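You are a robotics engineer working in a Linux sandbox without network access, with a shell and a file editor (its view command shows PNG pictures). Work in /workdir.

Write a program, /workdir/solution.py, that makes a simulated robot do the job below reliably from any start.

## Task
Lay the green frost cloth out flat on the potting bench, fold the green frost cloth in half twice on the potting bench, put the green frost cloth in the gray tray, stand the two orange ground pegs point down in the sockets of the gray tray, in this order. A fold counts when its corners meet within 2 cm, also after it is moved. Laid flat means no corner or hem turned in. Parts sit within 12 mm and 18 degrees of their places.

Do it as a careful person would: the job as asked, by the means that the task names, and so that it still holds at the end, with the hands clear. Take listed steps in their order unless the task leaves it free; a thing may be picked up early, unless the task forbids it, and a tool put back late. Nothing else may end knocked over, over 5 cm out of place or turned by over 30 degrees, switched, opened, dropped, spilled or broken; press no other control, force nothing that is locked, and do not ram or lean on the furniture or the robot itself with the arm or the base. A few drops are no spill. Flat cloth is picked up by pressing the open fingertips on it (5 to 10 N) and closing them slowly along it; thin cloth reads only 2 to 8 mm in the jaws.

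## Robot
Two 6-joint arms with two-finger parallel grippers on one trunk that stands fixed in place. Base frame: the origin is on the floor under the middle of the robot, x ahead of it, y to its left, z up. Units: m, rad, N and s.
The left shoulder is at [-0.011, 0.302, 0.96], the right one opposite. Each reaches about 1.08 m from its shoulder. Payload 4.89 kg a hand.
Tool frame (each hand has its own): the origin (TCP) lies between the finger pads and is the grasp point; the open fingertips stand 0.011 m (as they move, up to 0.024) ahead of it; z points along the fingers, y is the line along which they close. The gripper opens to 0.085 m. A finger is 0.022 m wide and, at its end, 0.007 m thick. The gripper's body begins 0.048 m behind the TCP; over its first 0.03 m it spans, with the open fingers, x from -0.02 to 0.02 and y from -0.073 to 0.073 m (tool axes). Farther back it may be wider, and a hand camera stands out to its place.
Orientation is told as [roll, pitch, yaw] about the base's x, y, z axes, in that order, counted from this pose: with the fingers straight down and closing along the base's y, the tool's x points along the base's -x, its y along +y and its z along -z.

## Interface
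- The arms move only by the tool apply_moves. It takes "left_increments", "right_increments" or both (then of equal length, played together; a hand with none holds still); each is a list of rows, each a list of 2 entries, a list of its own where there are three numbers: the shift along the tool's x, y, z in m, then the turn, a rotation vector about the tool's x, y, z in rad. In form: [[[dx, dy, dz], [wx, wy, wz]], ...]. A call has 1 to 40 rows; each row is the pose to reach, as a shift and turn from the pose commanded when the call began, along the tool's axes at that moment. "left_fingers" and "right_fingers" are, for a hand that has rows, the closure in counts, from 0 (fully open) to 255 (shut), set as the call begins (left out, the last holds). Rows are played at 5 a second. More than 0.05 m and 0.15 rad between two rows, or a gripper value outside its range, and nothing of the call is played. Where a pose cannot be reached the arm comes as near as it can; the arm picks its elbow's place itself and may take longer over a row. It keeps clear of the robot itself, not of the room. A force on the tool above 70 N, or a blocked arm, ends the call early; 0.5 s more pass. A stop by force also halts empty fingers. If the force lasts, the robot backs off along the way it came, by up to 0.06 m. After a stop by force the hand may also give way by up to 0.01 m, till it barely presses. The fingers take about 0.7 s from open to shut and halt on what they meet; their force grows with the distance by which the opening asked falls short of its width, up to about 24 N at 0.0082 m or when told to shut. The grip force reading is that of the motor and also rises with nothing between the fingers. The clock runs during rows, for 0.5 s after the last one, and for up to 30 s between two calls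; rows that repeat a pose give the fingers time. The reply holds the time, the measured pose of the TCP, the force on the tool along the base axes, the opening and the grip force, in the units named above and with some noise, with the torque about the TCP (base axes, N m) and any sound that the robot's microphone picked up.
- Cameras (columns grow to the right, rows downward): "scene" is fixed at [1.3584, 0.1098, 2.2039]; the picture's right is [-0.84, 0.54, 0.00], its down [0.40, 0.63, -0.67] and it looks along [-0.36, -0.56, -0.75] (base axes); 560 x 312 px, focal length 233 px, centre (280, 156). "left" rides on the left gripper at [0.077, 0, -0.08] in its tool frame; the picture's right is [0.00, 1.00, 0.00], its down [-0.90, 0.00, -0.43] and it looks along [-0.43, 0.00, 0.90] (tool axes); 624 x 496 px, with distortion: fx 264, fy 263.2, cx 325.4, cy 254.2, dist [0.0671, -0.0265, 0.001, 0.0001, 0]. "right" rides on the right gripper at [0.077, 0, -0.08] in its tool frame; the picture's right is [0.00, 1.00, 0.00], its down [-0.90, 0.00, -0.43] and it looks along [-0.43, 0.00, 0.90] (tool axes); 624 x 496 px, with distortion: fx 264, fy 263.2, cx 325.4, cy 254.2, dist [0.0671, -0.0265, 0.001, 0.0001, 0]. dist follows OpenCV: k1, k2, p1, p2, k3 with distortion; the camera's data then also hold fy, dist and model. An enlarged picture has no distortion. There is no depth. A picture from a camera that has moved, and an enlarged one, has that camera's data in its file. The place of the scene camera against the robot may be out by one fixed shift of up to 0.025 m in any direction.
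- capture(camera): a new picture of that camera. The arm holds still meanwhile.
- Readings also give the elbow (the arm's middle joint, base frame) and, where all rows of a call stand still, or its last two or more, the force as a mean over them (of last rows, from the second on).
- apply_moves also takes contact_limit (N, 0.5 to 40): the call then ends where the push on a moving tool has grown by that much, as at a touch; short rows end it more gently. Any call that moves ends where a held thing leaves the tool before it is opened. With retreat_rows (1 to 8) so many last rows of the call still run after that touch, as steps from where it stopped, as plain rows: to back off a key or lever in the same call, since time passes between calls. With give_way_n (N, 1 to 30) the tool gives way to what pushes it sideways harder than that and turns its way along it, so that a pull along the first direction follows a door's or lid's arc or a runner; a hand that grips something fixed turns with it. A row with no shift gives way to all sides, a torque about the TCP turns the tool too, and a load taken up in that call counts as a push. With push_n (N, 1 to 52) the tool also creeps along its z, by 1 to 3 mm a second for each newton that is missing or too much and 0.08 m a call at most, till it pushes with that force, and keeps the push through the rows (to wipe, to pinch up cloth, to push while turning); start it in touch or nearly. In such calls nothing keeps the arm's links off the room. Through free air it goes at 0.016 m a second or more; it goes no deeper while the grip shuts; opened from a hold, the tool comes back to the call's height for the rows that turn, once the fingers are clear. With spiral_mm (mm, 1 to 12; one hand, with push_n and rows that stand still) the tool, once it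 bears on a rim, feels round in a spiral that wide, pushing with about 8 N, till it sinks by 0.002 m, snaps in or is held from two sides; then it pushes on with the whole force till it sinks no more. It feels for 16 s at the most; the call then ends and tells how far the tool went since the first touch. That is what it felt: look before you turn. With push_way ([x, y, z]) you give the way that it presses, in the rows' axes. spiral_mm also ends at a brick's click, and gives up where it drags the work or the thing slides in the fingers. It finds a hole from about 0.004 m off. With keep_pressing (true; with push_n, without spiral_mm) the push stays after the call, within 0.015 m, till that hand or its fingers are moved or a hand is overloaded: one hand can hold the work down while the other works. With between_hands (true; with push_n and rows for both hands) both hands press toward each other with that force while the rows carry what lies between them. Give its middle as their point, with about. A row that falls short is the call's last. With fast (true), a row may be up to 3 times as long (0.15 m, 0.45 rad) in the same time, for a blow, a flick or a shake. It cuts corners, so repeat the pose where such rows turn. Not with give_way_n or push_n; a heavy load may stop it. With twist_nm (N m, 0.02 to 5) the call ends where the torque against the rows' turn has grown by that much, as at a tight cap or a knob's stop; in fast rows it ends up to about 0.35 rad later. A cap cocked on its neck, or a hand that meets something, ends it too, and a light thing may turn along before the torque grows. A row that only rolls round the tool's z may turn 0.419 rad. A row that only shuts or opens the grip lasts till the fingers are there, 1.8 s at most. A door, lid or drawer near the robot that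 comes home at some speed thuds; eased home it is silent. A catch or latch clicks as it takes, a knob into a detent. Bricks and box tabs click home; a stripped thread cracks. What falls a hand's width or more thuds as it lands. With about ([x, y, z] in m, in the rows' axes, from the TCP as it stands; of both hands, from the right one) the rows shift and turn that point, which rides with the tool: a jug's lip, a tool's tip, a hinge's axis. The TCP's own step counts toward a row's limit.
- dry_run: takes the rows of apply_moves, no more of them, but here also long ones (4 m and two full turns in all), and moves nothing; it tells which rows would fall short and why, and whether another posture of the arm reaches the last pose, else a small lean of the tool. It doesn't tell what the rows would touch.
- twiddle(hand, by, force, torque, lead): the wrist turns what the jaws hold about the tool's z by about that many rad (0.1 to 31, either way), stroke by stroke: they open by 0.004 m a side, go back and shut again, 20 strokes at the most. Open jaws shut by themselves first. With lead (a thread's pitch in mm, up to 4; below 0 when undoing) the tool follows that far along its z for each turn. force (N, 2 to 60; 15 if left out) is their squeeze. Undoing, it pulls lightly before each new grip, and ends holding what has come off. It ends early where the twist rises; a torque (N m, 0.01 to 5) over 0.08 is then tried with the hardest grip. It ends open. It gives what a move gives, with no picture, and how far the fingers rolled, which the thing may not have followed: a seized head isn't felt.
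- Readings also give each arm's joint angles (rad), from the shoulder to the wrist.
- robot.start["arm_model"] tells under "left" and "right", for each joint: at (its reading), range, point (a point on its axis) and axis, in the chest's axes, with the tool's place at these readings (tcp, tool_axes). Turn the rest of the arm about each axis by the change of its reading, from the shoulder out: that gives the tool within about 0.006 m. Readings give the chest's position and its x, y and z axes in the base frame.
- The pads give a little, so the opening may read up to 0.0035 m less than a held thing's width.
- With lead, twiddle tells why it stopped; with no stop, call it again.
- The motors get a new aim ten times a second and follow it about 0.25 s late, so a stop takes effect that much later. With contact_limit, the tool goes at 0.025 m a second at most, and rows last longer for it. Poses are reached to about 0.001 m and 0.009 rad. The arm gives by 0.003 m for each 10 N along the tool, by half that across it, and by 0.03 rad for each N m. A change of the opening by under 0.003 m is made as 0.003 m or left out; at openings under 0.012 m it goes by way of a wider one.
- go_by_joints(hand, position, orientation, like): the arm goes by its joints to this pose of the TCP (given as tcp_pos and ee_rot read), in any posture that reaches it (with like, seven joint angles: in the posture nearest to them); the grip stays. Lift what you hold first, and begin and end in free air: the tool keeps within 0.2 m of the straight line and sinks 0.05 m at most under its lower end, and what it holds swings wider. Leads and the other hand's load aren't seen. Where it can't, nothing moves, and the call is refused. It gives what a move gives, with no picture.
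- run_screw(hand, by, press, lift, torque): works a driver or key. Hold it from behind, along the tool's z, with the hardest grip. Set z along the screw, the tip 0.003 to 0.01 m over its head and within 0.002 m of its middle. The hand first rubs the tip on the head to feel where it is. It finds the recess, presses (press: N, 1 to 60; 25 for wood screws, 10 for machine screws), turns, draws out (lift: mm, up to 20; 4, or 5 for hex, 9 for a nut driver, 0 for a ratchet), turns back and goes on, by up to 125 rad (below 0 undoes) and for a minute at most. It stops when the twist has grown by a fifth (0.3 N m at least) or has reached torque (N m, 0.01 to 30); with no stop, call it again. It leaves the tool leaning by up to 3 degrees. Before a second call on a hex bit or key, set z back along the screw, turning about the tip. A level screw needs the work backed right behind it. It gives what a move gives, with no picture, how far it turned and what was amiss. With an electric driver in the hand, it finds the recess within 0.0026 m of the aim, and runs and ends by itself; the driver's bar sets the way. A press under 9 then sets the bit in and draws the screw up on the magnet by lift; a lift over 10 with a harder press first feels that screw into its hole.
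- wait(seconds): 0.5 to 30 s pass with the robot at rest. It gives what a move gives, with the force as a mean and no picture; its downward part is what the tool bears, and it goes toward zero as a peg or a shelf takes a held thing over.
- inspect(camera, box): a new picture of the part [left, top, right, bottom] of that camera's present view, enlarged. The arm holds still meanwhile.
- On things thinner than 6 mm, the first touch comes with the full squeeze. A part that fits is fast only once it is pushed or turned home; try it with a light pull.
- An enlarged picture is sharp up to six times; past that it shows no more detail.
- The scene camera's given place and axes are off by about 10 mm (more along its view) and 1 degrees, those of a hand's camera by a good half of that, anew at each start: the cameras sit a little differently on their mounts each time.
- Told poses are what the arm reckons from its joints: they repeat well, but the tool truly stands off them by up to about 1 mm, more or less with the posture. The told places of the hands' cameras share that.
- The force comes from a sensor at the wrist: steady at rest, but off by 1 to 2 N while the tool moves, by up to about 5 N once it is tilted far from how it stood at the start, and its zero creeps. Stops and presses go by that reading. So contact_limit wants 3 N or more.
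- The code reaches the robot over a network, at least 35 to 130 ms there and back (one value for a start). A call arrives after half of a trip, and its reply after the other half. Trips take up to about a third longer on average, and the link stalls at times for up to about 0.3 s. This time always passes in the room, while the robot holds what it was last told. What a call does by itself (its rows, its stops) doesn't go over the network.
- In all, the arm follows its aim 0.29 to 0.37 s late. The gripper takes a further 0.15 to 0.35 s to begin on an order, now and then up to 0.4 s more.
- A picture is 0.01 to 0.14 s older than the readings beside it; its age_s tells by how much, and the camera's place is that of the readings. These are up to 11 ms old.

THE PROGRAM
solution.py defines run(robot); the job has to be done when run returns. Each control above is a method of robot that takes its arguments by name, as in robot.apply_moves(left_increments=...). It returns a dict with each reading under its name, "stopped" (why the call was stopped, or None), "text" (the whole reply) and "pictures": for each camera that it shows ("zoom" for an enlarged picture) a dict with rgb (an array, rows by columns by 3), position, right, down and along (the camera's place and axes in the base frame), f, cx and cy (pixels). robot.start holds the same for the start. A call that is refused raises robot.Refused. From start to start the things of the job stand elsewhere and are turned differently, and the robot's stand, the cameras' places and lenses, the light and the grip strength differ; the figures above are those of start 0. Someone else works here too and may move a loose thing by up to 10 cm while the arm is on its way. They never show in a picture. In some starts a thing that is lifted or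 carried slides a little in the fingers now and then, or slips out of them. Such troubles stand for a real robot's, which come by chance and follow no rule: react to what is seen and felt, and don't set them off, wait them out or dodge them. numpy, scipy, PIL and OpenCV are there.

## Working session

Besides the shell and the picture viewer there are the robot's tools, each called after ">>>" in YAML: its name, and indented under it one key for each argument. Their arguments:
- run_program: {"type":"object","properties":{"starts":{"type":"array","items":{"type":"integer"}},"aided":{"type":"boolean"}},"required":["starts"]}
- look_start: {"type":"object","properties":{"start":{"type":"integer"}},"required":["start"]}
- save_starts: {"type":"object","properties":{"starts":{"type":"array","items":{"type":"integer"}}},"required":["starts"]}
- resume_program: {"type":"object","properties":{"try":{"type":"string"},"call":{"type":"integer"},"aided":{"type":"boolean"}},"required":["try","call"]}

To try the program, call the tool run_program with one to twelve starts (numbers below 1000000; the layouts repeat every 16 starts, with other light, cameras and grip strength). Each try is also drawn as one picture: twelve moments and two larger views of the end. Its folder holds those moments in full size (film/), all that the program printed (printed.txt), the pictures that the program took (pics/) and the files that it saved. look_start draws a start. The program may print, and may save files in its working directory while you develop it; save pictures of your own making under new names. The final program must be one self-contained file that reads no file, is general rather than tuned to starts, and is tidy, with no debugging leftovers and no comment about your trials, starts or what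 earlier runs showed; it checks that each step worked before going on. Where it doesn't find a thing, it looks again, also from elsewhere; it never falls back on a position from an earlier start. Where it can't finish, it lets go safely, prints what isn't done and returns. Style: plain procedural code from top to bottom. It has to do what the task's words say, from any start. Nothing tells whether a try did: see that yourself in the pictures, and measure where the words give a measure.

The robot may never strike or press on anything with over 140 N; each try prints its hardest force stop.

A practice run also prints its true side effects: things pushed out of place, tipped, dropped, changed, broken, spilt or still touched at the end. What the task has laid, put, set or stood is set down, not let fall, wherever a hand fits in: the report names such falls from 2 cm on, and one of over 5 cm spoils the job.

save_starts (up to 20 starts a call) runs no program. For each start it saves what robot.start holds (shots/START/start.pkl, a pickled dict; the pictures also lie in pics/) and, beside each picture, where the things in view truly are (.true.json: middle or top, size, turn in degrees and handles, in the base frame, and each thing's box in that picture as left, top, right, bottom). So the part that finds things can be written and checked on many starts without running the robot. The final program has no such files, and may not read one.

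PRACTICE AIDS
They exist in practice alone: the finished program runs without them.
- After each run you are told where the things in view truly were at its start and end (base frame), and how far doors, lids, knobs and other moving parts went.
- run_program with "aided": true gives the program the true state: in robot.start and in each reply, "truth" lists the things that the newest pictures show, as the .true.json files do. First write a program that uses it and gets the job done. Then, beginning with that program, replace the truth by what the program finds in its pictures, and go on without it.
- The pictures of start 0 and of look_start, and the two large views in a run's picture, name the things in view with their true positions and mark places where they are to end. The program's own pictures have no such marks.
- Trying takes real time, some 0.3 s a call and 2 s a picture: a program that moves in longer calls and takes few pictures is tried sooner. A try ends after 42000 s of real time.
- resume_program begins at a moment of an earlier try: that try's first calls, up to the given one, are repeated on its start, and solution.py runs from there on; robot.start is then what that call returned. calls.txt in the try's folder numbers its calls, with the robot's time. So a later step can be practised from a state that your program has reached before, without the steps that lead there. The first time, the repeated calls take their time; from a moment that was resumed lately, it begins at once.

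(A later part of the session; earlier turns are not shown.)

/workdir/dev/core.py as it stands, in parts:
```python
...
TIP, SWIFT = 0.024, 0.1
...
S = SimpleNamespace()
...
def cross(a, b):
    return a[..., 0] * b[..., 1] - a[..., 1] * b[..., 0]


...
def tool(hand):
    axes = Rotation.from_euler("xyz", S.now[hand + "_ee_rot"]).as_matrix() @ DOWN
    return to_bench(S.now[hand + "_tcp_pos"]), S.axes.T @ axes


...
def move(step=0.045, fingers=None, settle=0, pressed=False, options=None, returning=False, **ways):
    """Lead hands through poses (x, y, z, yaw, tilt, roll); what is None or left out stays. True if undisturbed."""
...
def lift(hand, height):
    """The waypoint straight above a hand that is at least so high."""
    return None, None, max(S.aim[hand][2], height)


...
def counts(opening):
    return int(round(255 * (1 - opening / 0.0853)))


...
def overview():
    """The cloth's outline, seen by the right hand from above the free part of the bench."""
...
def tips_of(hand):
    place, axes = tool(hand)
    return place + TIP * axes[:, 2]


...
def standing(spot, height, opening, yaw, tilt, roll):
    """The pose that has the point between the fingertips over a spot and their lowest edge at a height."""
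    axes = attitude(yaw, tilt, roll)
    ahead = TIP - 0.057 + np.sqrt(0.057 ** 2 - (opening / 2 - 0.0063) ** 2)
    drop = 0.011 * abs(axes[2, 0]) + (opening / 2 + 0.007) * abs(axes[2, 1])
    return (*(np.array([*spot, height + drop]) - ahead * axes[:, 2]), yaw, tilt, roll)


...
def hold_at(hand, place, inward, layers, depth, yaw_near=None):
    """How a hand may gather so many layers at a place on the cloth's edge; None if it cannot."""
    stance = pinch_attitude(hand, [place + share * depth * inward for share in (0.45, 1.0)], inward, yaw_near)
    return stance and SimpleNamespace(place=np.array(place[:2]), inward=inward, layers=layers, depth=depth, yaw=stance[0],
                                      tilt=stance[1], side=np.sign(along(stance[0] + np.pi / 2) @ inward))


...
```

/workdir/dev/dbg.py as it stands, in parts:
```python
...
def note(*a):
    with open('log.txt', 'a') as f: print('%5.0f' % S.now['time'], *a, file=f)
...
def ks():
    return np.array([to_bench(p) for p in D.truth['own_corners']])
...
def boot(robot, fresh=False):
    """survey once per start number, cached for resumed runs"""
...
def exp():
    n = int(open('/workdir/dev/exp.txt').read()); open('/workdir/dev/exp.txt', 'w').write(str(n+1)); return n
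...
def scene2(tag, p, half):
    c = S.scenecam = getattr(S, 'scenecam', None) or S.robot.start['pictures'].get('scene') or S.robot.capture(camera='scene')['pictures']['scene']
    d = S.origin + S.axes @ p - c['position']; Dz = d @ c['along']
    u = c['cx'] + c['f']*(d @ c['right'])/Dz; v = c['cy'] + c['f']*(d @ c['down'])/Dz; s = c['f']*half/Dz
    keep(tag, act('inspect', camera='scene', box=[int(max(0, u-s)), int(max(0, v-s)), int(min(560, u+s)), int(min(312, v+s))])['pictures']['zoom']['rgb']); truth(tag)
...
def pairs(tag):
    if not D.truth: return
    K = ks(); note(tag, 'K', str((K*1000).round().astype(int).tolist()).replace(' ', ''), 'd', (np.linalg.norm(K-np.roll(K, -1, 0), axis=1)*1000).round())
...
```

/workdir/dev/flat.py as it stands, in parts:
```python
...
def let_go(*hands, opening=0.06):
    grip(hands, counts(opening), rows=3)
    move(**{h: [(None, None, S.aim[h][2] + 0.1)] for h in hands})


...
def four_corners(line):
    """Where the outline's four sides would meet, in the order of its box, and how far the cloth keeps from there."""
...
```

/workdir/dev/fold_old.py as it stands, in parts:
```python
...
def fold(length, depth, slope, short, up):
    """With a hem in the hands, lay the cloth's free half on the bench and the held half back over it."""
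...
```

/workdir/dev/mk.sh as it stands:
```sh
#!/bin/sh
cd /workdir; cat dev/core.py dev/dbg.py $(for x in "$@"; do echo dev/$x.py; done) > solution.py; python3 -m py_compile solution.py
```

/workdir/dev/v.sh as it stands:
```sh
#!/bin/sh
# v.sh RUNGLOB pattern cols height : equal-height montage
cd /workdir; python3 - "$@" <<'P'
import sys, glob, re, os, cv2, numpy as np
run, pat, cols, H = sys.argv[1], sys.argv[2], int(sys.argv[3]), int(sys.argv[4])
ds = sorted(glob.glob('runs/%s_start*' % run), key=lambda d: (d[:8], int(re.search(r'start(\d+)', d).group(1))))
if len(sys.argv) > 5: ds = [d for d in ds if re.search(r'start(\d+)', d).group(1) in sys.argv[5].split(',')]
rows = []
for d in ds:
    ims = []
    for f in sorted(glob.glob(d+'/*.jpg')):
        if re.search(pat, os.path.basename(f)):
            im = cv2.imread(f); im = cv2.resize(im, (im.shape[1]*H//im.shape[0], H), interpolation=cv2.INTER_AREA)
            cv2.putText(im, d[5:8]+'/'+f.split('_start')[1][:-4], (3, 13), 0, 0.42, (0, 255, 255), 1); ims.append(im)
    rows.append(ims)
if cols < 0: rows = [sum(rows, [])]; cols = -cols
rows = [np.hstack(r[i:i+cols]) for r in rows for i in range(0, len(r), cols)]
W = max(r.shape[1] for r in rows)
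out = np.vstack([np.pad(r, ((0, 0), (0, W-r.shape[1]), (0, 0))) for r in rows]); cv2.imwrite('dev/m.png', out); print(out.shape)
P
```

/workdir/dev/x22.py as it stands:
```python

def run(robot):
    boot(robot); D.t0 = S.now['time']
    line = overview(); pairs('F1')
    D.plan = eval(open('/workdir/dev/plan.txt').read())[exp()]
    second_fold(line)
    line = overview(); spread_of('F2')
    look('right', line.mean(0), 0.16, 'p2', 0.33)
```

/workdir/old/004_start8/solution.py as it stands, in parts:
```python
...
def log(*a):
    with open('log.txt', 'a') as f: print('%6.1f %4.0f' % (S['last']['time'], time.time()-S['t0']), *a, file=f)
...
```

View /workdir/dev/m.png

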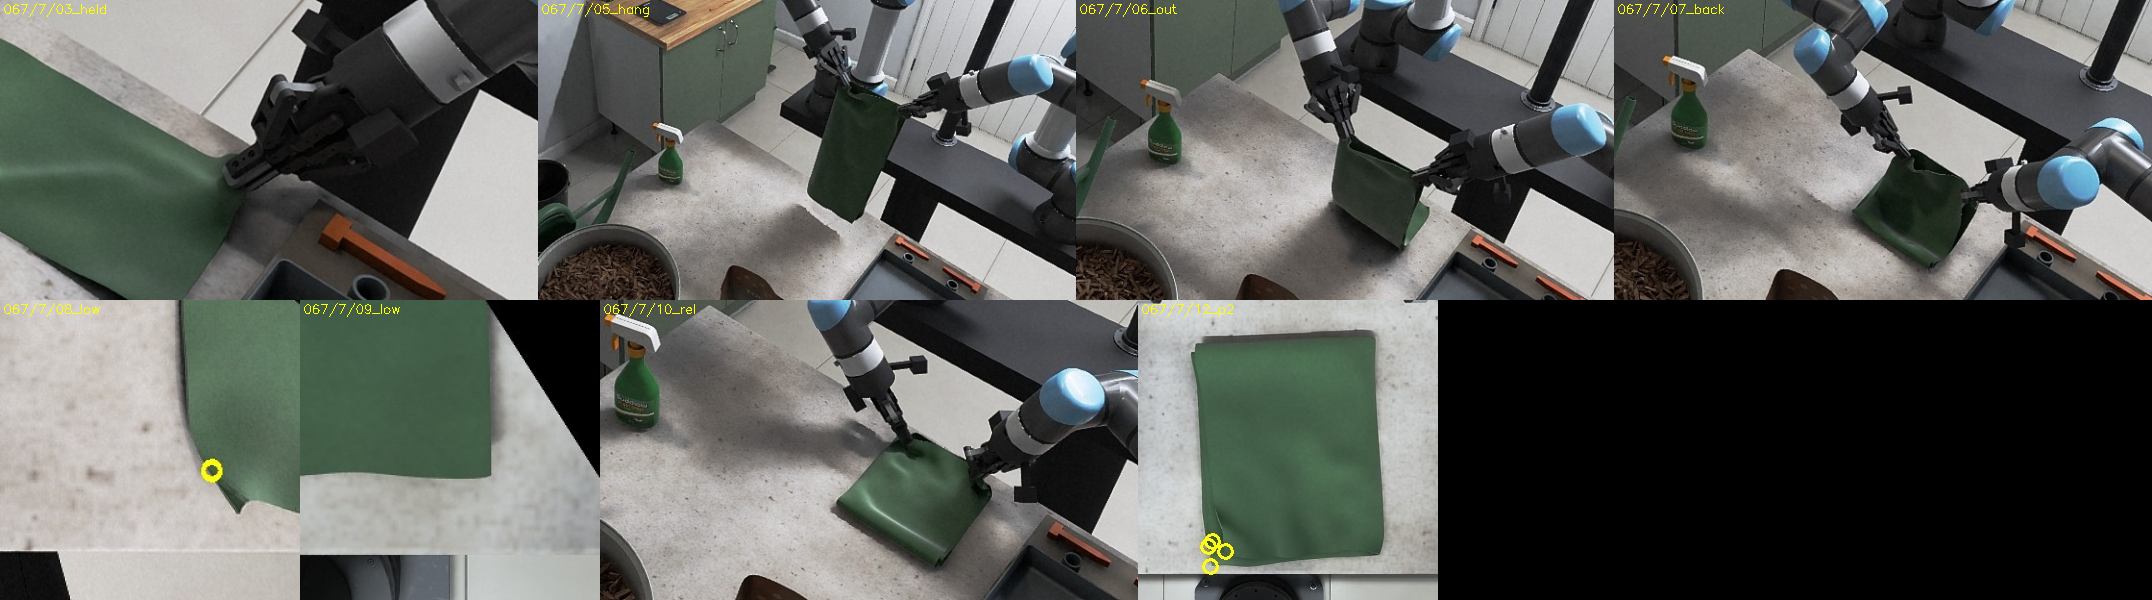

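```bash
cd /workdir
python3 - <<'P'
import sys; sys.path.insert(0,'dev')
from ed import *
s=open('/workdir/dev/fold.py').read()
i=s.index('def run(robot)') if 'def run(robot)' in s else None
print(i)
P
cat > dev/x23.py <<'P'


def loads(hand, hold, opening, zero):
    F = S.axes.T @ (np.array(S.now[hand + '_force']) - zero[0]); T = S.axes.T @ (np.array(S.now[hand + '_ft_torque']) - zero[1])
    ahead = TIP - 0.057 + np.sqrt(0.057 ** 2 - (opening / 2 - 0.0063) ** 2)
    T = T - np.cross(ahead * tool(hand)[1][:, 2], F)
    d = T @ np.cross([*hold.inward, 0], [0, 0, 1]) / (opening / 2 + 0.0035)
    return np.array([(F[2] + d) / 2, (F[2] - d) / 2, F[:2] @ hold.inward])


def stepped(hold, opening, height, step, inner):
    roll = hold.side * np.clip(step / (opening + 0.007), -0.16, 0.16)
    return standing(hold.place + (inner - opening / 2) * hold.inward, height, opening, hold.yaw, hold.tilt, roll)


def run(robot):
    boot(robot); D.t0 = S.now['time']
    line = overview(); pairs('F1')
    c = four_corners(line)
    place = line[np.argmin(np.linalg.norm(line - (c[0].tip + c[3].tip) / 2, axis=1))]
    hand, depth = 'right', 0.05
    hold = hold_at(hand, place, np.array([1.0, 0.0]), 2, depth, 0.0); w = depth + 0.008
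    move(**{hand: [lift(hand, 0.1), stepped(hold, w, 0.08, 0, depth), stepped(hold, w, 0.012, 0, depth)]}, fingers=counts(w), settle=4)
    zero = np.array(S.now[hand + '_force']), np.array(S.now[hand + '_ft_torque']); note('zero', zero, hold.yaw, hold.tilt, S.now[hand + '_opening'])
    for h in (-0.002, -0.005):
        for step in (0.0, 0.001, 0.002, 0.003, 0.004, 0.005, 0.006):
            move(**{hand: [stepped(hold, w, h - 0.0015 + step / 2 - (step - 0.003) / 2 * 0, step, depth)]}, pressed=True, settle=4) if 0 else None
            move(**{hand: [stepped(hold, w, h + max(0, 0.003 - step), step, depth)]}, settle=4, pressed=True)
            note(h, step, loads(hand, hold, w, zero).round(1), 'z %.4f' % tool(hand)[0][2], 'roll %.4f' % (tool(hand)[1][2, 1]), S.now[hand + '_ft_torque'])
    move(**{hand: [stepped(hold, w, 0.05, 0, depth)]})
P
dev/mk.sh flat fold x23
```

```text
None
```

>>> resume_program:
  try: "062_start14"
  call: 133
  aided: true

```text
start 14: the program ran to its end; ended at 292 s after 18 calls; force stops 0; side effects: none; picture: runs/068_start14/film.png
truly, at the start (base frame, m): green frost cloth middle [0.789, -0.185, 0.828], its own corners [[0.78, -0.066, 0.801], [0.687, -0.142, 0.816], [0.849, -0.288, 0.807], [0.803, -0.12, 0.839]], 16% lying open; potting bench top [1.11, 0.41, 0.8], turned -90.0 degrees; gray tray top [0.864, 0.25, 0.817], turned -90.0 degrees; orange ground peg middle [0.637, 0.318, 0.82], turned 180.0 degrees; orange ground peg middle [0.637, 0.182, 0.82], turned 0.0 degrees; frost kit board middle [0.812, 0.25, 0.806], turned -90.0 degrees; gray tray middle [0.851, 0.25, 0.838], turned -90.0 degrees
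truly, at the end (base frame, m): green frost cloth middle [0.727, -0.163, 0.802], its own corners [[0.631, 0.06, 0.801], [0.635, 0.055, 0.813], [0.64, -0.377, 0.808], [0.659, -0.374, 0.801]], 51% lying open; potting bench top [1.11, 0.41, 0.8], turned -90.0 degrees; gray tray top [0.864, 0.25, 0.817], turned -90.0 degrees; orange ground peg middle [0.637, 0.318, 0.82], turned 180.0 degrees; orange ground peg middle [0.637, 0.182, 0.82], turned 0.0 degrees; grow bag rim middle [0.779, 0.986, 0.993]; frost kit board middle [0.812, 0.25, 0.806], turned -90.0 degrees; small spray bottle middle [0.92, -0.535, 0.912], turned 110.0 degrees
```

```bash
cd /workdir; cut -c1-200 runs/068_start14/log.txt
```

```text
  262 over open 0.51 [[-234,-189,1],[-231,-194,13],[-229,-626,8],[-210,-624,1]]
  262 F1 K [[-234,-189,1],[-231,-194,13],[-229,-626,8],[-210,-624,1]] d [ 14. 432.  20. 435.]
  266 zero (array([-0.2, -0.3,  0.5]), array([ 0.04, -0.02,  0.02])) -1.5707963267948966 0.0 0.0585
  268 -0.002 0.0 [-0.1  1.2  0.2] z 0.0204 roll 0.0090 [0.1, 0.02, 0.01]
  270 -0.002 0.001 [0.7 1.  0.1] z 0.0200 roll 0.0190 [0.03, -0.01, 0.01]
  272 -0.002 0.002 [-0.8  3.   0.8] z 0.0199 roll 0.0350 [0.08, 0.09, 0.01]
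  273 -0.002 0.003 [-1.5  4.9  0.7] z 0.0202 roll 0.0470 [0.1, 0.17, 0.01]
  275 -0.002 0.004 [-1.   4.7  0.7] z 0.0207 roll 0.0610 [0.11, 0.15, -0.01]
  277 -0.002 0.005 [-0.8  5.5  0.3] z 0.0212 roll 0.0769 [0.08, 0.17, 0.01]
  279 -0.002 0.006 [-1.7  5.7  0.6] z 0.0216 roll 0.0909 [0.06, 0.2, 0.01]
  280 -0.005 0.0 [ 6.2 -0.8 -0.1] z 0.0197 roll 0.0160 [0.08, -0.25, -0.01]
  282 -0.005 0.001 [5.5 1.9 0.4] z 0.0195 roll 0.0240 [0.11, -0.15, -0.01]
  284 -0.005 0.002 [ 1.2  6.4 -0.7] z 0.0196 roll 0.0310 [0.08, 0.16, 0.0]
  286 -0.005 0.003 [-0.6  9.9 -1.3] z 0.0197 roll 0.0420 [0.13, 0.34, 0.02]
  287 -0.005 0.004 [-1.   9.2 -1.2] z 0.0200 roll 0.0540 [0.18, 0.33, 0.02]
  289 -0.005 0.005 [-1.7 10.5 -1.4] z 0.0206 roll 0.0749 [0.07, 0.39, 0.0]
  291 -0.005 0.006 [-1.1 10.1 -1.7] z 0.0210 roll 0.0849 [0.08, 0.36, 0.04]
```

```bash
cd /workdir
python3 - <<'P'
s=open('/workdir/dev/x23.py').read()
s=s[:s.index('def run(robot)')]+'''def balanced(hand, hold, stage=0.008, force=9):
    depth = hold.depth; w = depth + 0.008; step, h, log = 0.0008 * hold.layers, -0.005, []
    move(**{hand: [lift(hand, 0.1), stepped(hold, w, 0.08, step, depth), stepped(hold, w, 0.02, step, depth)]}, fingers=counts(w), settle=3)
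    zero = np.array(S.now[hand + '_force']), np.array(S.now[hand + '_ft_torque'])
    move(**{hand: [stepped(hold, w, h, step, depth)]}, step=0.012, settle=3)
    for opening in [w, w, *np.arange(w - stage, 0.014, -stage), 0.0]:
        fi, fo, fx = loads(hand, hold, S.now[hand + '_opening'], zero); log.append('%.0f:%.0f/%.0f' % (S.now[hand + '_opening'] * 1000, fi, fo))
        if S.now[hand + '_opening'] > 0.03:
            step += np.clip((fi - fo) / 12000, -0.0008, 0.0008)
        h += np.clip(fi + fo - force, -5, 5) * 0.0003
        move(**{hand: [stepped(hold, opening, h, step, depth)]}, fingers=counts(opening), pressed=True, settle=3)
    move(**{hand: [stepped(hold, 0.0, 0.02, step, depth)]}, step=0.012, settle=1)
    note('   bal', hand, depth, ' '.join(log), 'step %.4f' % step, S.now[hand + '_opening'])
    return S.now[hand + '_opening']


def run(robot):
    boot(robot); D.t0 = S.now['time']
    line = overview(); pairs('F1')
    c = four_corners(line)
    for i, kind, depth in eval(open('/workdir/dev/plan.txt').read())[exp()]:
        hand = 'right'
        if kind == 'd':
            hold = hold_at(hand, c[i].place, c[i].inward, 2, depth, 0.0)
        elif kind == 'h':
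            hold = hold_at(hand, c[i].tip + [0, 0.013 * (1 if i else -1)], np.array([1.0, 0]), 2, depth, 0.0)
        else:
            hold = hold_at(hand, line[np.argmin(np.linalg.norm(line - c[0].tip - [0, -kind], axis=1))], np.array([1.0, 0]), 2, depth, 0.0)
        balanced(hand, hold)
        scene2('held', tool(hand)[0], 0.07)
        note('    rel', ((ks() - tips_of(hand)) * 1000).round().astype(int).tolist()[(0 if i == 0 else 2):][:2])
        move(**{hand: [(None, None, S.aim[hand][2] - 0.01)]}); let_go(hand, opening=0.04)
        scene2('free', [*tool(hand)[0][:2], 0.01], 0.07)
'''
open('/workdir/dev/x23.py','w').write(s)
P
echo "[[(0,'d',0.03),(3,'d',0.04),(0,0.22,0.03)],[(0,'h',0.028),(3,'h',0.028),(0,0.22,0.04)]]" > dev/plan.txt; echo 0 > dev/exp.txt; dev/mk.sh flat fold x23
```

```text
(no output)
```

>>> resume_program:
  try: "062_start14"
  call: 133
  aided: true

```text
start 14: the program ran to its end; ended at 328 s after 44 calls; force stops 0; side effects: none; picture: runs/069_start14/film.png
truly, at the start (base frame, m): green frost cloth middle [0.789, -0.185, 0.828], its own corners [[0.78, -0.066, 0.801], [0.687, -0.142, 0.816], [0.849, -0.288, 0.807], [0.803, -0.12, 0.839]], 16% lying open; potting bench top [1.11, 0.41, 0.8], turned -90.0 degrees; gray tray top [0.864, 0.25, 0.817], turned -90.0 degrees; orange ground peg middle [0.637, 0.318, 0.82], turned 180.0 degrees; orange ground peg middle [0.637, 0.182, 0.82], turned 0.0 degrees; frost kit board middle [0.812, 0.25, 0.806], turned -90.0 degrees; gray tray middle [0.851, 0.25, 0.838], turned -90.0 degrees
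truly, at the end (base frame, m): green frost cloth middle [0.726, -0.162, 0.802], its own corners [[0.628, 0.049, 0.801], [0.631, 0.04, 0.814], [0.636, -0.371, 0.815], [0.664, -0.352, 0.801]], 50% lying open; potting bench top [1.11, 0.41, 0.8], turned -90.0 degrees; gray tray top [0.864, 0.25, 0.817], turned -90.0 degrees; orange ground peg middle [0.637, 0.318, 0.82], turned 180.0 degrees; orange ground peg middle [0.637, 0.182, 0.82], turned 0.0 degrees; grow bag rim middle [0.779, 0.986, 0.993]; frost kit board middle [0.812, 0.25, 0.806], turned -90.0 degrees
```

>>> resume_program:
  try: "062_start14"
  call: 133
  aided: true

```text
start 14: the program ran to its end; ended at 324 s after 44 calls; force stops 0; side effects: none; picture: runs/070_start14/film.png
truly, at the start (base frame, m): green frost cloth middle [0.789, -0.185, 0.828], its own corners [[0.78, -0.066, 0.801], [0.687, -0.142, 0.816], [0.849, -0.288, 0.807], [0.803, -0.12, 0.839]], 16% lying open; potting bench top [1.11, 0.41, 0.8], turned -90.0 degrees; gray tray top [0.864, 0.25, 0.817], turned -90.0 degrees; orange ground peg middle [0.637, 0.318, 0.82], turned 180.0 degrees; orange ground peg middle [0.637, 0.182, 0.82], turned 0.0 degrees; frost kit board middle [0.812, 0.25, 0.806], turned -90.0 degrees; gray tray middle [0.851, 0.25, 0.838], turned -90.0 degrees
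truly, at the end (base frame, m): green frost cloth middle [0.729, -0.163, 0.802], its own corners [[0.633, 0.053, 0.801], [0.64, 0.051, 0.821], [0.641, -0.379, 0.805], [0.662, -0.371, 0.801]], 50% lying open; potting bench top [1.11, 0.41, 0.8], turned -90.0 degrees; gray tray top [0.864, 0.25, 0.817], turned -90.0 degrees; orange ground peg middle [0.637, 0.318, 0.82], turned 180.0 degrees; orange ground peg middle [0.637, 0.182, 0.82], turned 0.0 degrees; grow bag rim middle [0.779, 0.986, 0.993]; frost kit board middle [0.812, 0.25, 0.806], turned -90.0 degrees; small spray bottle middle [0.92, -0.535, 0.912], turned 110.0 degrees
```

```bash
cd /workdir; cut -c1-200 runs/069_start14/log.txt runs/070_start14/log.txt | grep -v 'held open'; dev/v.sh '0[67][90]' 'held|free' 6 280 14
```

```text
  262 over open 0.51 [[-234,-189,1],[-231,-194,13],[-229,-626,8],[-210,-624,1]]
  262 F1 K [[-234,-189,1],[-231,-194,13],[-229,-626,8],[-210,-624,1]] d [ 14. 432.  20. 435.]
  278    bal right 0.03 39:11/-0 38:5/3 38:6/2 29:6/3 19:8/2 step 0.0029 0.0019
  278     rel [[-22, 20, -15], [-5, 0, 21]]
  282 free open 0.51 [[-234,-191,1],[-230,-194,15],[-229,-627,8],[-210,-624,1]]
  301    bal right 0.04 49:7/5 49:5/5 49:5/5 40:5/1 31:7/3 21:4/5 14:6/4 step 0.0026 0.0033
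  301     rel [[-5, -2, 35], [8, -7, -1]]
  306 free open 0.51 [[-234,-191,1],[-230,-194,15],[-227,-631,15],[-196,-611,1]]
  320   STOP stopped in row 4 (right hand): the held thing left the tool; the commanded pose is now the measured one
  323    bal right 0.03 38:7/4 38:4/5 38:5/4 30:7/2 23:4/-2 step 0.0018 0.0019
  323     rel [[-38, 206, -13], [-35, 197, 1]]
  328 free open 0.5 [[-238,-200,1],[-235,-209,14],[-233,-620,15],[-205,-602,1]]
  262 over open 0.51 [[-234,-189,1],[-231,-194,13],[-229,-626,8],[-210,-624,1]]
  262 F1 K [[-234,-189,1],[-231,-194,13],[-229,-626,8],[-210,-624,1]] d [ 14. 432.  20. 435.]
  277    bal right 0.028 37:7/3 36:4/5 36:4/5 29:9/1 20:10/-1 step 0.0019 0.0015
  277     rel [[-17, 7, -13], [-3, 3, 15]]
  282 free open 0.51 [[-226,-192,1],[-221,-191,20],[-229,-626,7],[-210,-624,1]]
  297    bal right 0.028 36:10/2 36:5/4 36:5/4 29:9/-1 21:12/-3 step 0.0024 0.0022
  297     rel [[-1, -1, 5], [0, 5, -14]]
  302 free open 0.5 [[-228,-191,1],[-222,-192,21],[-223,-630,6],[-202,-622,1]]
  320    bal right 0.04 48:4/5 48:5/4 48:4/5 41:5/3 33:7/4 23:7/1 13:7/2 step 0.0019 0.007
  320     rel [[-46, 209, -15], [-39, 204, 7]]
  324 free open 0.5 [[-233,-196,1],[-226,-198,21],[-228,-628,5],[-207,-621,1]]
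(560, 3012, 3)
```

View /workdir/dev/m.png

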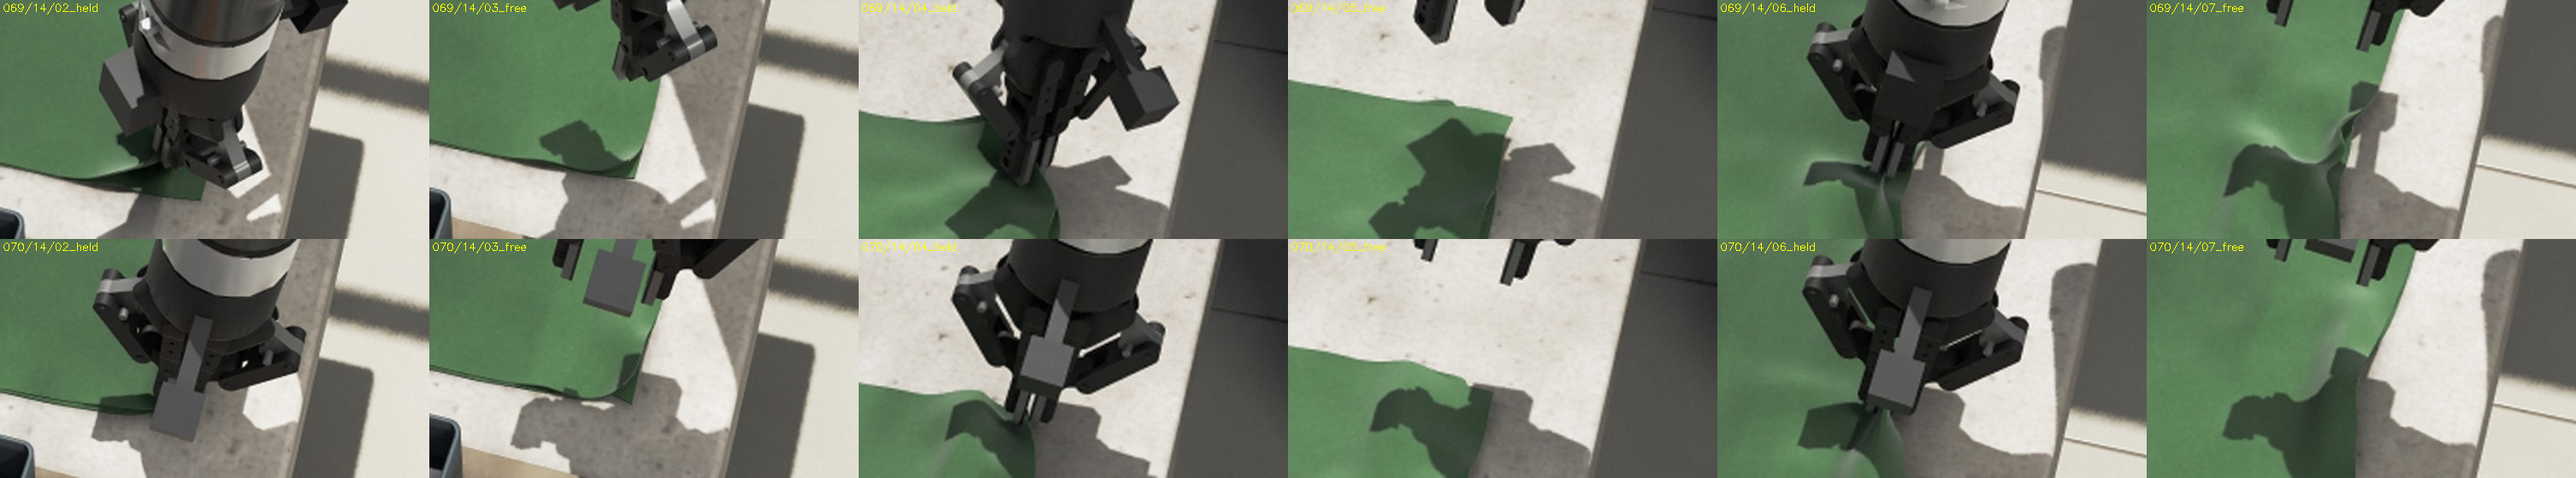

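```bash
cd /workdir
for s in 0 2 7 8 14 15; do echo "== $s"; grep -B2 -A14 "FLAT" runs/062_start$s/log.txt | grep -E "over open|span|low|look K|F1 K|F1 box|array" | cut -c1-150 | head -8; done; cat dev/mock2.py; sed -n 1,90p dev/mock.py
```

```text
== 0
  407 over open 0.99 [[-227,-653,1],[147,-626,2],[111,-187,1],[-249,-210,12]]
  448 span 0.422 [(0.0024, 'k3 15', 90), (0.0017, 'k0 10', -91)] [-1.7, 0.4, -1.1]
  459 low [-0.2008 -0.167 ] [-0.2165 -0.6189]
  459 look K [[-109,-621,132],[-217,-618,1],[-200,-167,1],[-118,-200,134]] d [170. 451. 159. 421.]
  462 [array([-0.182, -0.192,  0.012]), array([-0.197, -0.596,  0.013])]
  471 over open 0.5 [[-224,-609,17],[-217,-618,1],[-200,-167,1],[-203,-179,13]]
  471 F1 K [[-224,-609,17],[-217,-618,1],[-200,-167,1],[-203,-179,13]] d [ 20. 451.  17. 431.]
  471 F1 box [[-214,-166],[-22,-170],[-47,-625],[-234,-619]] sides [192. 456. 188. 454.] gaps [16, 1, 1, 10] dent 12 area 0.503
== 2
  286 over open 0.99 [[-215,-632,1],[150,-621,12],[164,-183,1],[-201,-181,11]]
  327 span 0.428 [(0.0017, 'k3 14', 90), (0.0017, 'k0 12', -90)] [-2.1, 4.2, -4.5]
  337 low [-0.2258 -0.1796] [-0.2267 -0.6147]
  337 look K [[-112,-625,131],[-223,-620,1],[-225,-180,1],[-113,-196,130]] d [171. 440. 172. 429.]
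  340 [array([-0.206, -0.192,  0.012]), array([-0.207, -0.601,  0.013])]
  349 over open 0.51 [[-231,-622,7],[-227,-627,1],[-225,-180,1],[-214,-186,16]]
  349 F1 K [[-231,-622,7],[-227,-627,1],[-225,-180,1],[-214,-186,16]] d [  9. 447.  20. 436.]
  349 F1 box [[-229,-171],[-45,-176],[-50,-630],[-236,-628]] sides [184. 454. 186. 457.] gaps [12, 2, 0, 8] dent 10 area 0.496
== 7
  216 over open 0.99 [[160,-185,1],[-198,-204,16],[-201,-648,1],[168,-632,5]]
  253 span 0.406 [(0.0024, 'k1 7', 91), (0.002, 'k2 6', -90)] [0.3, 2.8, -0.9]
  264 low [-0.2266 -0.1752] [-0.2065 -0.6218]
  264 look K [[-225,-175,1],[-113,-195,139],[-111,-604,139],[-206,-620,9]] d [179. 409. 162. 446.]
  266 [array([-0.205, -0.205,  0.012]), array([-0.188, -0.591,  0.012])]
  275 over open 0.51 [[-225,-175,1],[-221,-185,17],[-217,-615,9],[-206,-620,11]]
  275 F1 K [[-225,-175,1],[-221,-185,17],[-217,-615,9],[-206,-620,11]] d [ 19. 430.  12. 446.]
  275 F1 box [[-229,-174],[-44,-166],[-30,-621],[-221,-626]] sides [185. 455. 191. 452.] gaps [7, 1, 2, 10] dent 9 area 0.500
== 8
  216 over open 1.0 [[166,-178,1],[-195,-173,14],[-214,-622,1],[159,-626,1]]
  268 span 0.431 [(0.0015, 'k1 10', 90), (0.0015, 'k2 16', -90)] [1.6, 3.9, 0.7]
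  279 low [-0.239  -0.1846] [-0.2257 -0.6376]
  279 look K [[-237,-184,1],[-112,-197,136],[-113,-625,129],[-225,-636,6]] d [184. 428. 167. 452.]
  282 [array([-0.219, -0.205,  0.012]), array([-0.207, -0.616,  0.013])]
  290 over open 0.51 [[-237,-184,1],[-232,-194,15],[-231,-634,5],[-226,-636,5]]
  290 F1 K [[-237,-184,1],[-232,-194,15],[-231,-634,5],[-226,-636,5]] d [ 18. 440.   5. 452.]
  290 F1 box [[-240,-187],[-52,-181],[-49,-638],[-237,-642]] sides [188. 457. 187. 455.] gaps [4, 2, 0, 9] dent 7 area 0.500
== 14
  187 over open 1.0 [[169,-180,1],[-196,-174,12],[-213,-618,1],[148,-618,15]]
  238 span 0.420 [(0.0015, 'k1 5', 90), (0.0015, 'k2 12', -90)] [-0.3, 1.3, -0.8]
  248 low [-0.2334 -0.1893] [-0.2296 -0.6209]
  248 look K [[-234,-189,1],[-110,-192,139],[-113,-613,133],[-211,-623,1]] d [186. 421. 165. 435.]
  251 [array([-0.214, -0.205,  0.012]), array([-0.21 , -0.605,  0.012])]
  260 over open 0.51 [[-234,-189,1],[-231,-194,13],[-229,-626,8],[-210,-624,1]]
  260 F1 K [[-234,-189,1],[-231,-194,13],[-229,-626,8],[-210,-624,1]] d [ 14. 432.  20. 435.]
  260 F1 box [[-237,-186],[-49,-183],[-43,-638],[-229,-639]] sides [187. 455. 185. 453.] gaps [5, 0, 2, 12] dent 10 area 0.499
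== 15
  427 over open 1.0 [[167,-182,1],[-196,-164,9],[-219,-615,1],[155,-626,1]]
  468 span 0.413 [(0.0019, 'k1 15', 90), (0.0015, 'k2 5', -90)] [-0.1, -1.0, -2.1]
  479 low [-0.1915 -0.1801] [-0.1929 -0.6236]
  479 look K [[-192,-180,3],[-114,-198,131],[-111,-611,139],[-190,-625,10]] d [151. 413. 152. 445.]
  482 [array([-0.172, -0.204,  0.012]), array([-0.173, -0.599,  0.013])]
  491 over open 0.46 [[-192,-180,3],[-187,-210,14],[-195,-622,6],[-191,-626,6]]
  491 F1 K [[-192,-180,3],[-187,-210,14],[-195,-622,6],[-191,-626,6]] d [ 33. 412.   6. 446.]
  491 F1 box [[-204,-180],[-31,-172],[-28,-629],[-200,-628]] sides [172. 457. 172. 449.] gaps [9, 1, 2, 7] dent 9 area 0.453
exec(open('/workdir/dev/mock.py').read().split("if __name__")[0])
for n in map(int, sys.argv[1:]):
    begin(n); D.thick = 1; D.plan = [('g', 0.04), ('p', 0.016)]; r = []
    note = lambda *a: print('   note', *a) if 'no stance' in str(a[0]) else None
    G.poly = rect(-0.235, -0.048, -0.19, -0.643); line = overview(); G.bad = {}; r.append(second_fold(line))
    report(n, r)
import sys, inspect, time
exec(open('/workdir/dev/kin.py').read().split("def skeleton")[0])
for f in 'flat fold pegs'.split(): exec(open('/workdir/dev/%s.py' % f).read())
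scene2 = shown = scene = pairs = spread_of = keep = lambda *a, **k: None
look = lambda *a: None
near = lambda h: ''
D = SimpleNamespace(truth=None)
G = SimpleNamespace(poly=None, pose={}, spans=[], bad={}, polys=[])
def setnow():
    for h in HANDS:
        p, a = G.pose[h]
        S.now[h+'_tcp_pos'] = S.origin + S.axes @ p; S.now[h+'_ee_rot'] = Rotation.from_matrix(S.axes @ a @ DOWN).as_euler('xyz')
def flag(kind, v):
    st = [f.function for f in inspect.stack(0)[2:8] if f.function not in ('move', 'act', 'check', 'carry', '<module>', 'flag', 'rise', 'grip')][:2]
    k = (kind, '<'.join(st))
    if v > 0 and v > G.bad.get(k, (0,))[0]: G.bad[k] = (round(float(v), 3), [G.pose[h][0].round(2).tolist() for h in HANDS])
def check():
    sk = {h: skeleton(h, *G.pose[h]) for h in HANDS}
    flag('arms', 0.18 - cdist(*sk.values()).min())
    for h in HANDS:
        p, a = G.pose[h]; flag('strain ' + h, strain(h, p, a)[0] - 0.003)
        b = arm_span(h, p, a)[1]; side = np.array([*along(b+np.pi/2), 0]); ax = unit(np.cross(a[:, 2], side))
        flag('j5 ' + h, abs(a[:, 2] @ side) - 0.97)
        j6 = np.arctan2(a[:, 1] @ ax, a[:, 1] @ np.cross(ax, a[:, 2]))
        flag('j6 ' + h, abs(j6) - 2.95)
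        body = np.vstack([sk[h][20:70], [p - t*a[:, 2] for t in (0.05, 0.1, 0.15)], p + a @ [0.077, 0, -0.08]])
        flag('bottle ' + h, 0.1 - cdist(body, [[0.056, -0.785, z] for z in (0.05, 0.1, 0.15, 0.19)]).min())
        flag('spout ' + h, 0.08 - cdist(body, [[0.23, -0.76, 0.26], [0.3, -0.7, 0.2]]).min())
        over = (body[:, 1] > -0.165) & (body[:, 1] < 0.165) & (np.abs(body[:, 0]) < 0.2)
        if over.any(): flag('tray ' + h, 0.095 - body[over, 2].min())
        flag('low ' + h, 0.04 - body[:, 2].min())
def act(name, **args):
    S.now['stopped'] = None; S.now['text'] = ''
    if name == 'apply_moves':
        start = dict(G.pose); hs = [h for h in HANDS if h+'_increments' in args]; n = len(args[hs[0]+'_increments'])
        for h in hs:
            if h+'_fingers' in args: S.now[h+'_opening'] = max(0.006 if D.__dict__.get('thick') else 0.002, 0.0853*(1-args[h+'_fingers']/255))
        for i in range(n):
            for h in hs:
                d, w = args[h+'_increments'][i]; p, a = start[h]; new = p + a @ d, a @ Rotation.from_rotvec(w).as_matrix()
                k = 3 if args.get('fast') else 1; assert np.linalg.norm(new[0]-G.pose[h][0]) < 0.0501*k and Rotation.from_matrix(G.pose[h][1].T @ new[1]).magnitude() < 0.1501*k
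                G.pose[h] = new
            check(); S.now['time'] += 0.2
            T = {h: G.pose[h][0] + TIP*G.pose[h][1][:, 2] for h in HANDS}
            if 'contact_limit' in args and (T[hs[0]][2] < 0 or (len(hs) == 2 and np.linalg.norm(T['left']-T['right']) > G.spans[0])):
                S.now['stopped'] = 'touch'
                if len(hs) == 2: G.spans.pop(0)
                break
        S.now['time'] += 0.7; setnow()
    return S.now
def zoom(hand, middle, half, height=0.002, cell=0.001):
    ticks = np.arange(-half, half, cell); x, y = np.meshgrid(middle[0]+ticks, middle[1]+ticks)
    rgb = np.full((*x.shape, 3), 180, np.uint8); c = np.array(middle[:2]) - half
    if G.polys and half > 0.3: G.poly = G.polys.pop(0)
    if half == 0.16 and G.pulls: G.pulls -= 1; cv2.fillPoly(rgb, [((np.array(rect(-0.3, -0.15, -0.22, -0.3))-c)/cell).round().astype(np.int32)], (60, 120, 70))
    cv2.fillPoly(rgb, [((np.array(G.poly)-c)/cell).round().astype(np.int32)], (60, 120, 70))
    return SimpleNamespace(rgb=rgb, shown=np.ones(x.shape, bool), corner=c, cell=cell, x=x, y=y)
def rect(x0, x1, y0, y1): return [(x0, y0), (x0, y1), (x1, y1), (x1, y0)]
def find_tray():
    move(left=[eye_pose("left", (-0.2, 0, 0.32), 0.0, 0.0)], fingers=0); return SimpleNamespace(middle=np.zeros(2), yaw=0.0)
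def begin(n):
    layout(n); G.bad = {}
    S.now = {'time': 0, **{h+k: v for h in HANDS for k, v in (('_opening', 0.085), ('_force', [0, 0, 0]))}}
    G.pose = {h: reaching(h, np.array(parked(h))) for h in HANDS}; setnow()
    S.aim = {h: np.array(parked(h)) for h in HANDS}; S.told = dict(G.pose)
    S.mount = {h: (np.array([0.077, 0, -0.08]), None) for h in HANDS}
def report(n, *a):
    print(n, 't %.0f' % S.now['time'], *a)
    for k, v in G.bad.items(): print('    ', *k, *v)
if __name__ == '__main__':
  for n in map(int, sys.argv[1:]):
    begin(n); r = []; D.thick = 0
    G.poly = rect(-0.2, -0.05, -0.3, -0.55); r.append(pick_corner('right', corners_of(overview())[0]))
    G.poly = [(-0.235, -0.25), (-0.19, -0.35), (-0.1, -0.35), (-0.12, -0.23)]; G.pulls = 4; r.append(take_tail())
    S.turn = {h: np.pi/2 for h in HANDS}; G.spans = [0.55, 0.34]
    G.polys = [[(-0.264, -0.21), (-0.264, -0.73), (-0.06, -0.39)]]; spread(PLUMB, 0.6); clear_hands()
    G.poly = rect(-0.22, 0.1, -0.21, -0.58); r.append(take_hem(near_hem(overview()))); sl = 0.0
    xt = min(farthest('left', SIDE-0.02, LONG, 1.6), farthest('right', SIDE, 0.0, 0.2) + 0.045, 0.1) - 0.045; r.append(round(xt, 2))
    G.spans = [0.355, 0.435]; G.polys = [rect(-0.264, xt, -0.21, -0.58)]; spread(sl, 0.4); r.append(dict(S.turn)); clear_hands()
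    G.poly = rect(-0.22, 0.1, -0.19, -0.64); take_hem(near_hem(overview())); G.spans = [0.435]; spread(sl, 0.48); clear_hands()
    e = min(FAR, farthest("left", SIDE, 0.01, 0.65))
    G.poly = rect(-0.264, min(e, 0.09), -0.19, -0.64); r.append(tidy_up(overview(), []))
    G.poly = [(-0.264, -0.19), (-0.264, -0.64), (0.1, -0.64), (0.09, -0.19)]; r.append(tidy_up(overview(), []))
    for p, i in (((0.125, -0.205), (-1, -1)), ((0.125, -0.63), (-1, 1)), ((-0.22, -0.205), (1, -1)), ((-0.22, -0.63), (1, 1))):
        c = SimpleNamespace(place=np.array(p), inward=unit(i)); r.append(bool(usable(c)) and turn_out(c))
    G.poly = rect(-0.23, 0.144, -0.19, -0.643); line = overview(); r.append(lies_flat(line)); G.spans = [0.435]; r.append(first_fold(line))
    D.thick = 1; G.poly = rect(-0.22, -0.035, -0.19, -0.643); second_fold(overview())
    G.poly = rect(-0.22, -0.035, -0.24, -0.47); into_tray(overview())
    park('right'); move(left=[(-0.2, -0.2, 0.3, 0, 0, 0)], fingers=255); clear_hands()
    report(n, r)
```

```bash
cd /workdir
grep -n "" runs/062_start14/calls.txt | awk 'NR>84 && NR<100' | cut -c1-120; grep -E "^ +(18[0-9]|19[0-9]|2[0-3][0-9]) " runs/062_start14/log.txt | cut -c1-140; cat dev/kin.py | head -20
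```

```text
85:85 167.4 s inspect
86:86 169.8 s apply_moves
87:87 175.9 s apply_moves
88:88 176.1 s inspect
89:89 178.3 s apply_moves
90:90 179.7 s apply_moves
91:91 183.5 s apply_moves
92:92 186.6 s apply_moves
93:93 186.7 s inspect
94:94 189.1 s apply_moves
95:95 189.1 s inspect
96:96 190.9 s apply_moves
97:97 192.5 s apply_moves
98:98 193.5 s apply_moves
99:99 195.6 s apply_moves
  187 over open 1.0 [[169,-180,1],[-196,-174,12],[-213,-618,1],[148,-618,15]]
  187 area 0.99 gaps [7, 2, 8, 4] dent 6 T 1.0
  187 FLAT box [[-204,-165],[169,-182],[157,-629],[-215,-618]] sides [374. 448. 372. 453.] gaps [7, 2, 8, 4] dent 6 area 0.987
  196    pinch right 0.016 0.0015 k2 22
  206    pinch right 0.015 0.0015 k2 11
  215    pinch left 0.016 0.0015 k1 15
  225    pinch left 0.015 0.0015 k1 6
  238 span 0.420 [(0.0015, 'k1 5', 90), (0.0015, 'k2 12', -90)] [-0.3, 1.3, -0.8]
  238 hang open 0.07 [[-163,-189,117],[-170,-184,488],[-170,-625,484],[-152,-625,132]]
import sys, pickle, numpy as np
np.set_printoptions(suppress=True, precision=3, linewidth=200)
exec(open('/workdir/dev/core.py').read())
note = lambda *a: None
LAY = {0:(0.864,-0.05,0),1:(0.752,-0.399,-45),9:(0.823,-0.328,-45),2:(0.764,0.25,0),3:(0.814,0.2,0),7:(0.714,0.2,0),5:(0.914,0.2,0),8:(0.714,0.3,0),10:(0.714,0.35,0),11:(0.514,0.3,0),13:(0.814,0.15,0),14:(0.864,0.25,0),15:(0.664,0.25,0)}
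def layout(n):
    x, y, a = LAY[n]; S.origin = np.array([x, y, 0.8]); S.axes = Rotation.from_euler('z', np.radians(a)).as_matrix()
    S.shoulder = {h: to_bench([0.06, s*0.42, 0.96]) for h, s in zip(HANDS, (1, -1))}
def skeleton(hand, place, axes):
    span, bearing = arm_span(hand, place, axes)
    side = np.array([*along(bearing + np.pi / 2), 0]); offset = (-0.134 if hand == 'left' else 0.134) * side
    base, centre = S.shoulder[hand], place - 0.242 * axes[:, 2]
    wrist = centre - 0.1 * unit(np.cross(axes[:, 2], side))
    way = unit(wrist - offset - base); run = min(0.425, (span**2 + 0.425**2 - 0.392**2) / (2*span))
    elbow = base + run*way + np.sqrt(0.425**2 - run**2) * np.cross(way, side)
    joints = np.array([base, base+offset, elbow+offset, elbow, wrist-offset, wrist, centre, place-0.06*axes[:, 2], place+axes@[0.06, 0, -0.08]])
    return np.concatenate([np.linspace(a, b, 12) for a, b in zip(joints, joints[1:])])
def clearance(l, r, names=False):
    P = {h: np.array([*p, 0, 0, 0][:6], float) for h, p in zip(HANDS, (l, r))}
    a, b = (skeleton(h, P[h][:3], reaching(h, P[h])) for h in HANDS)
```

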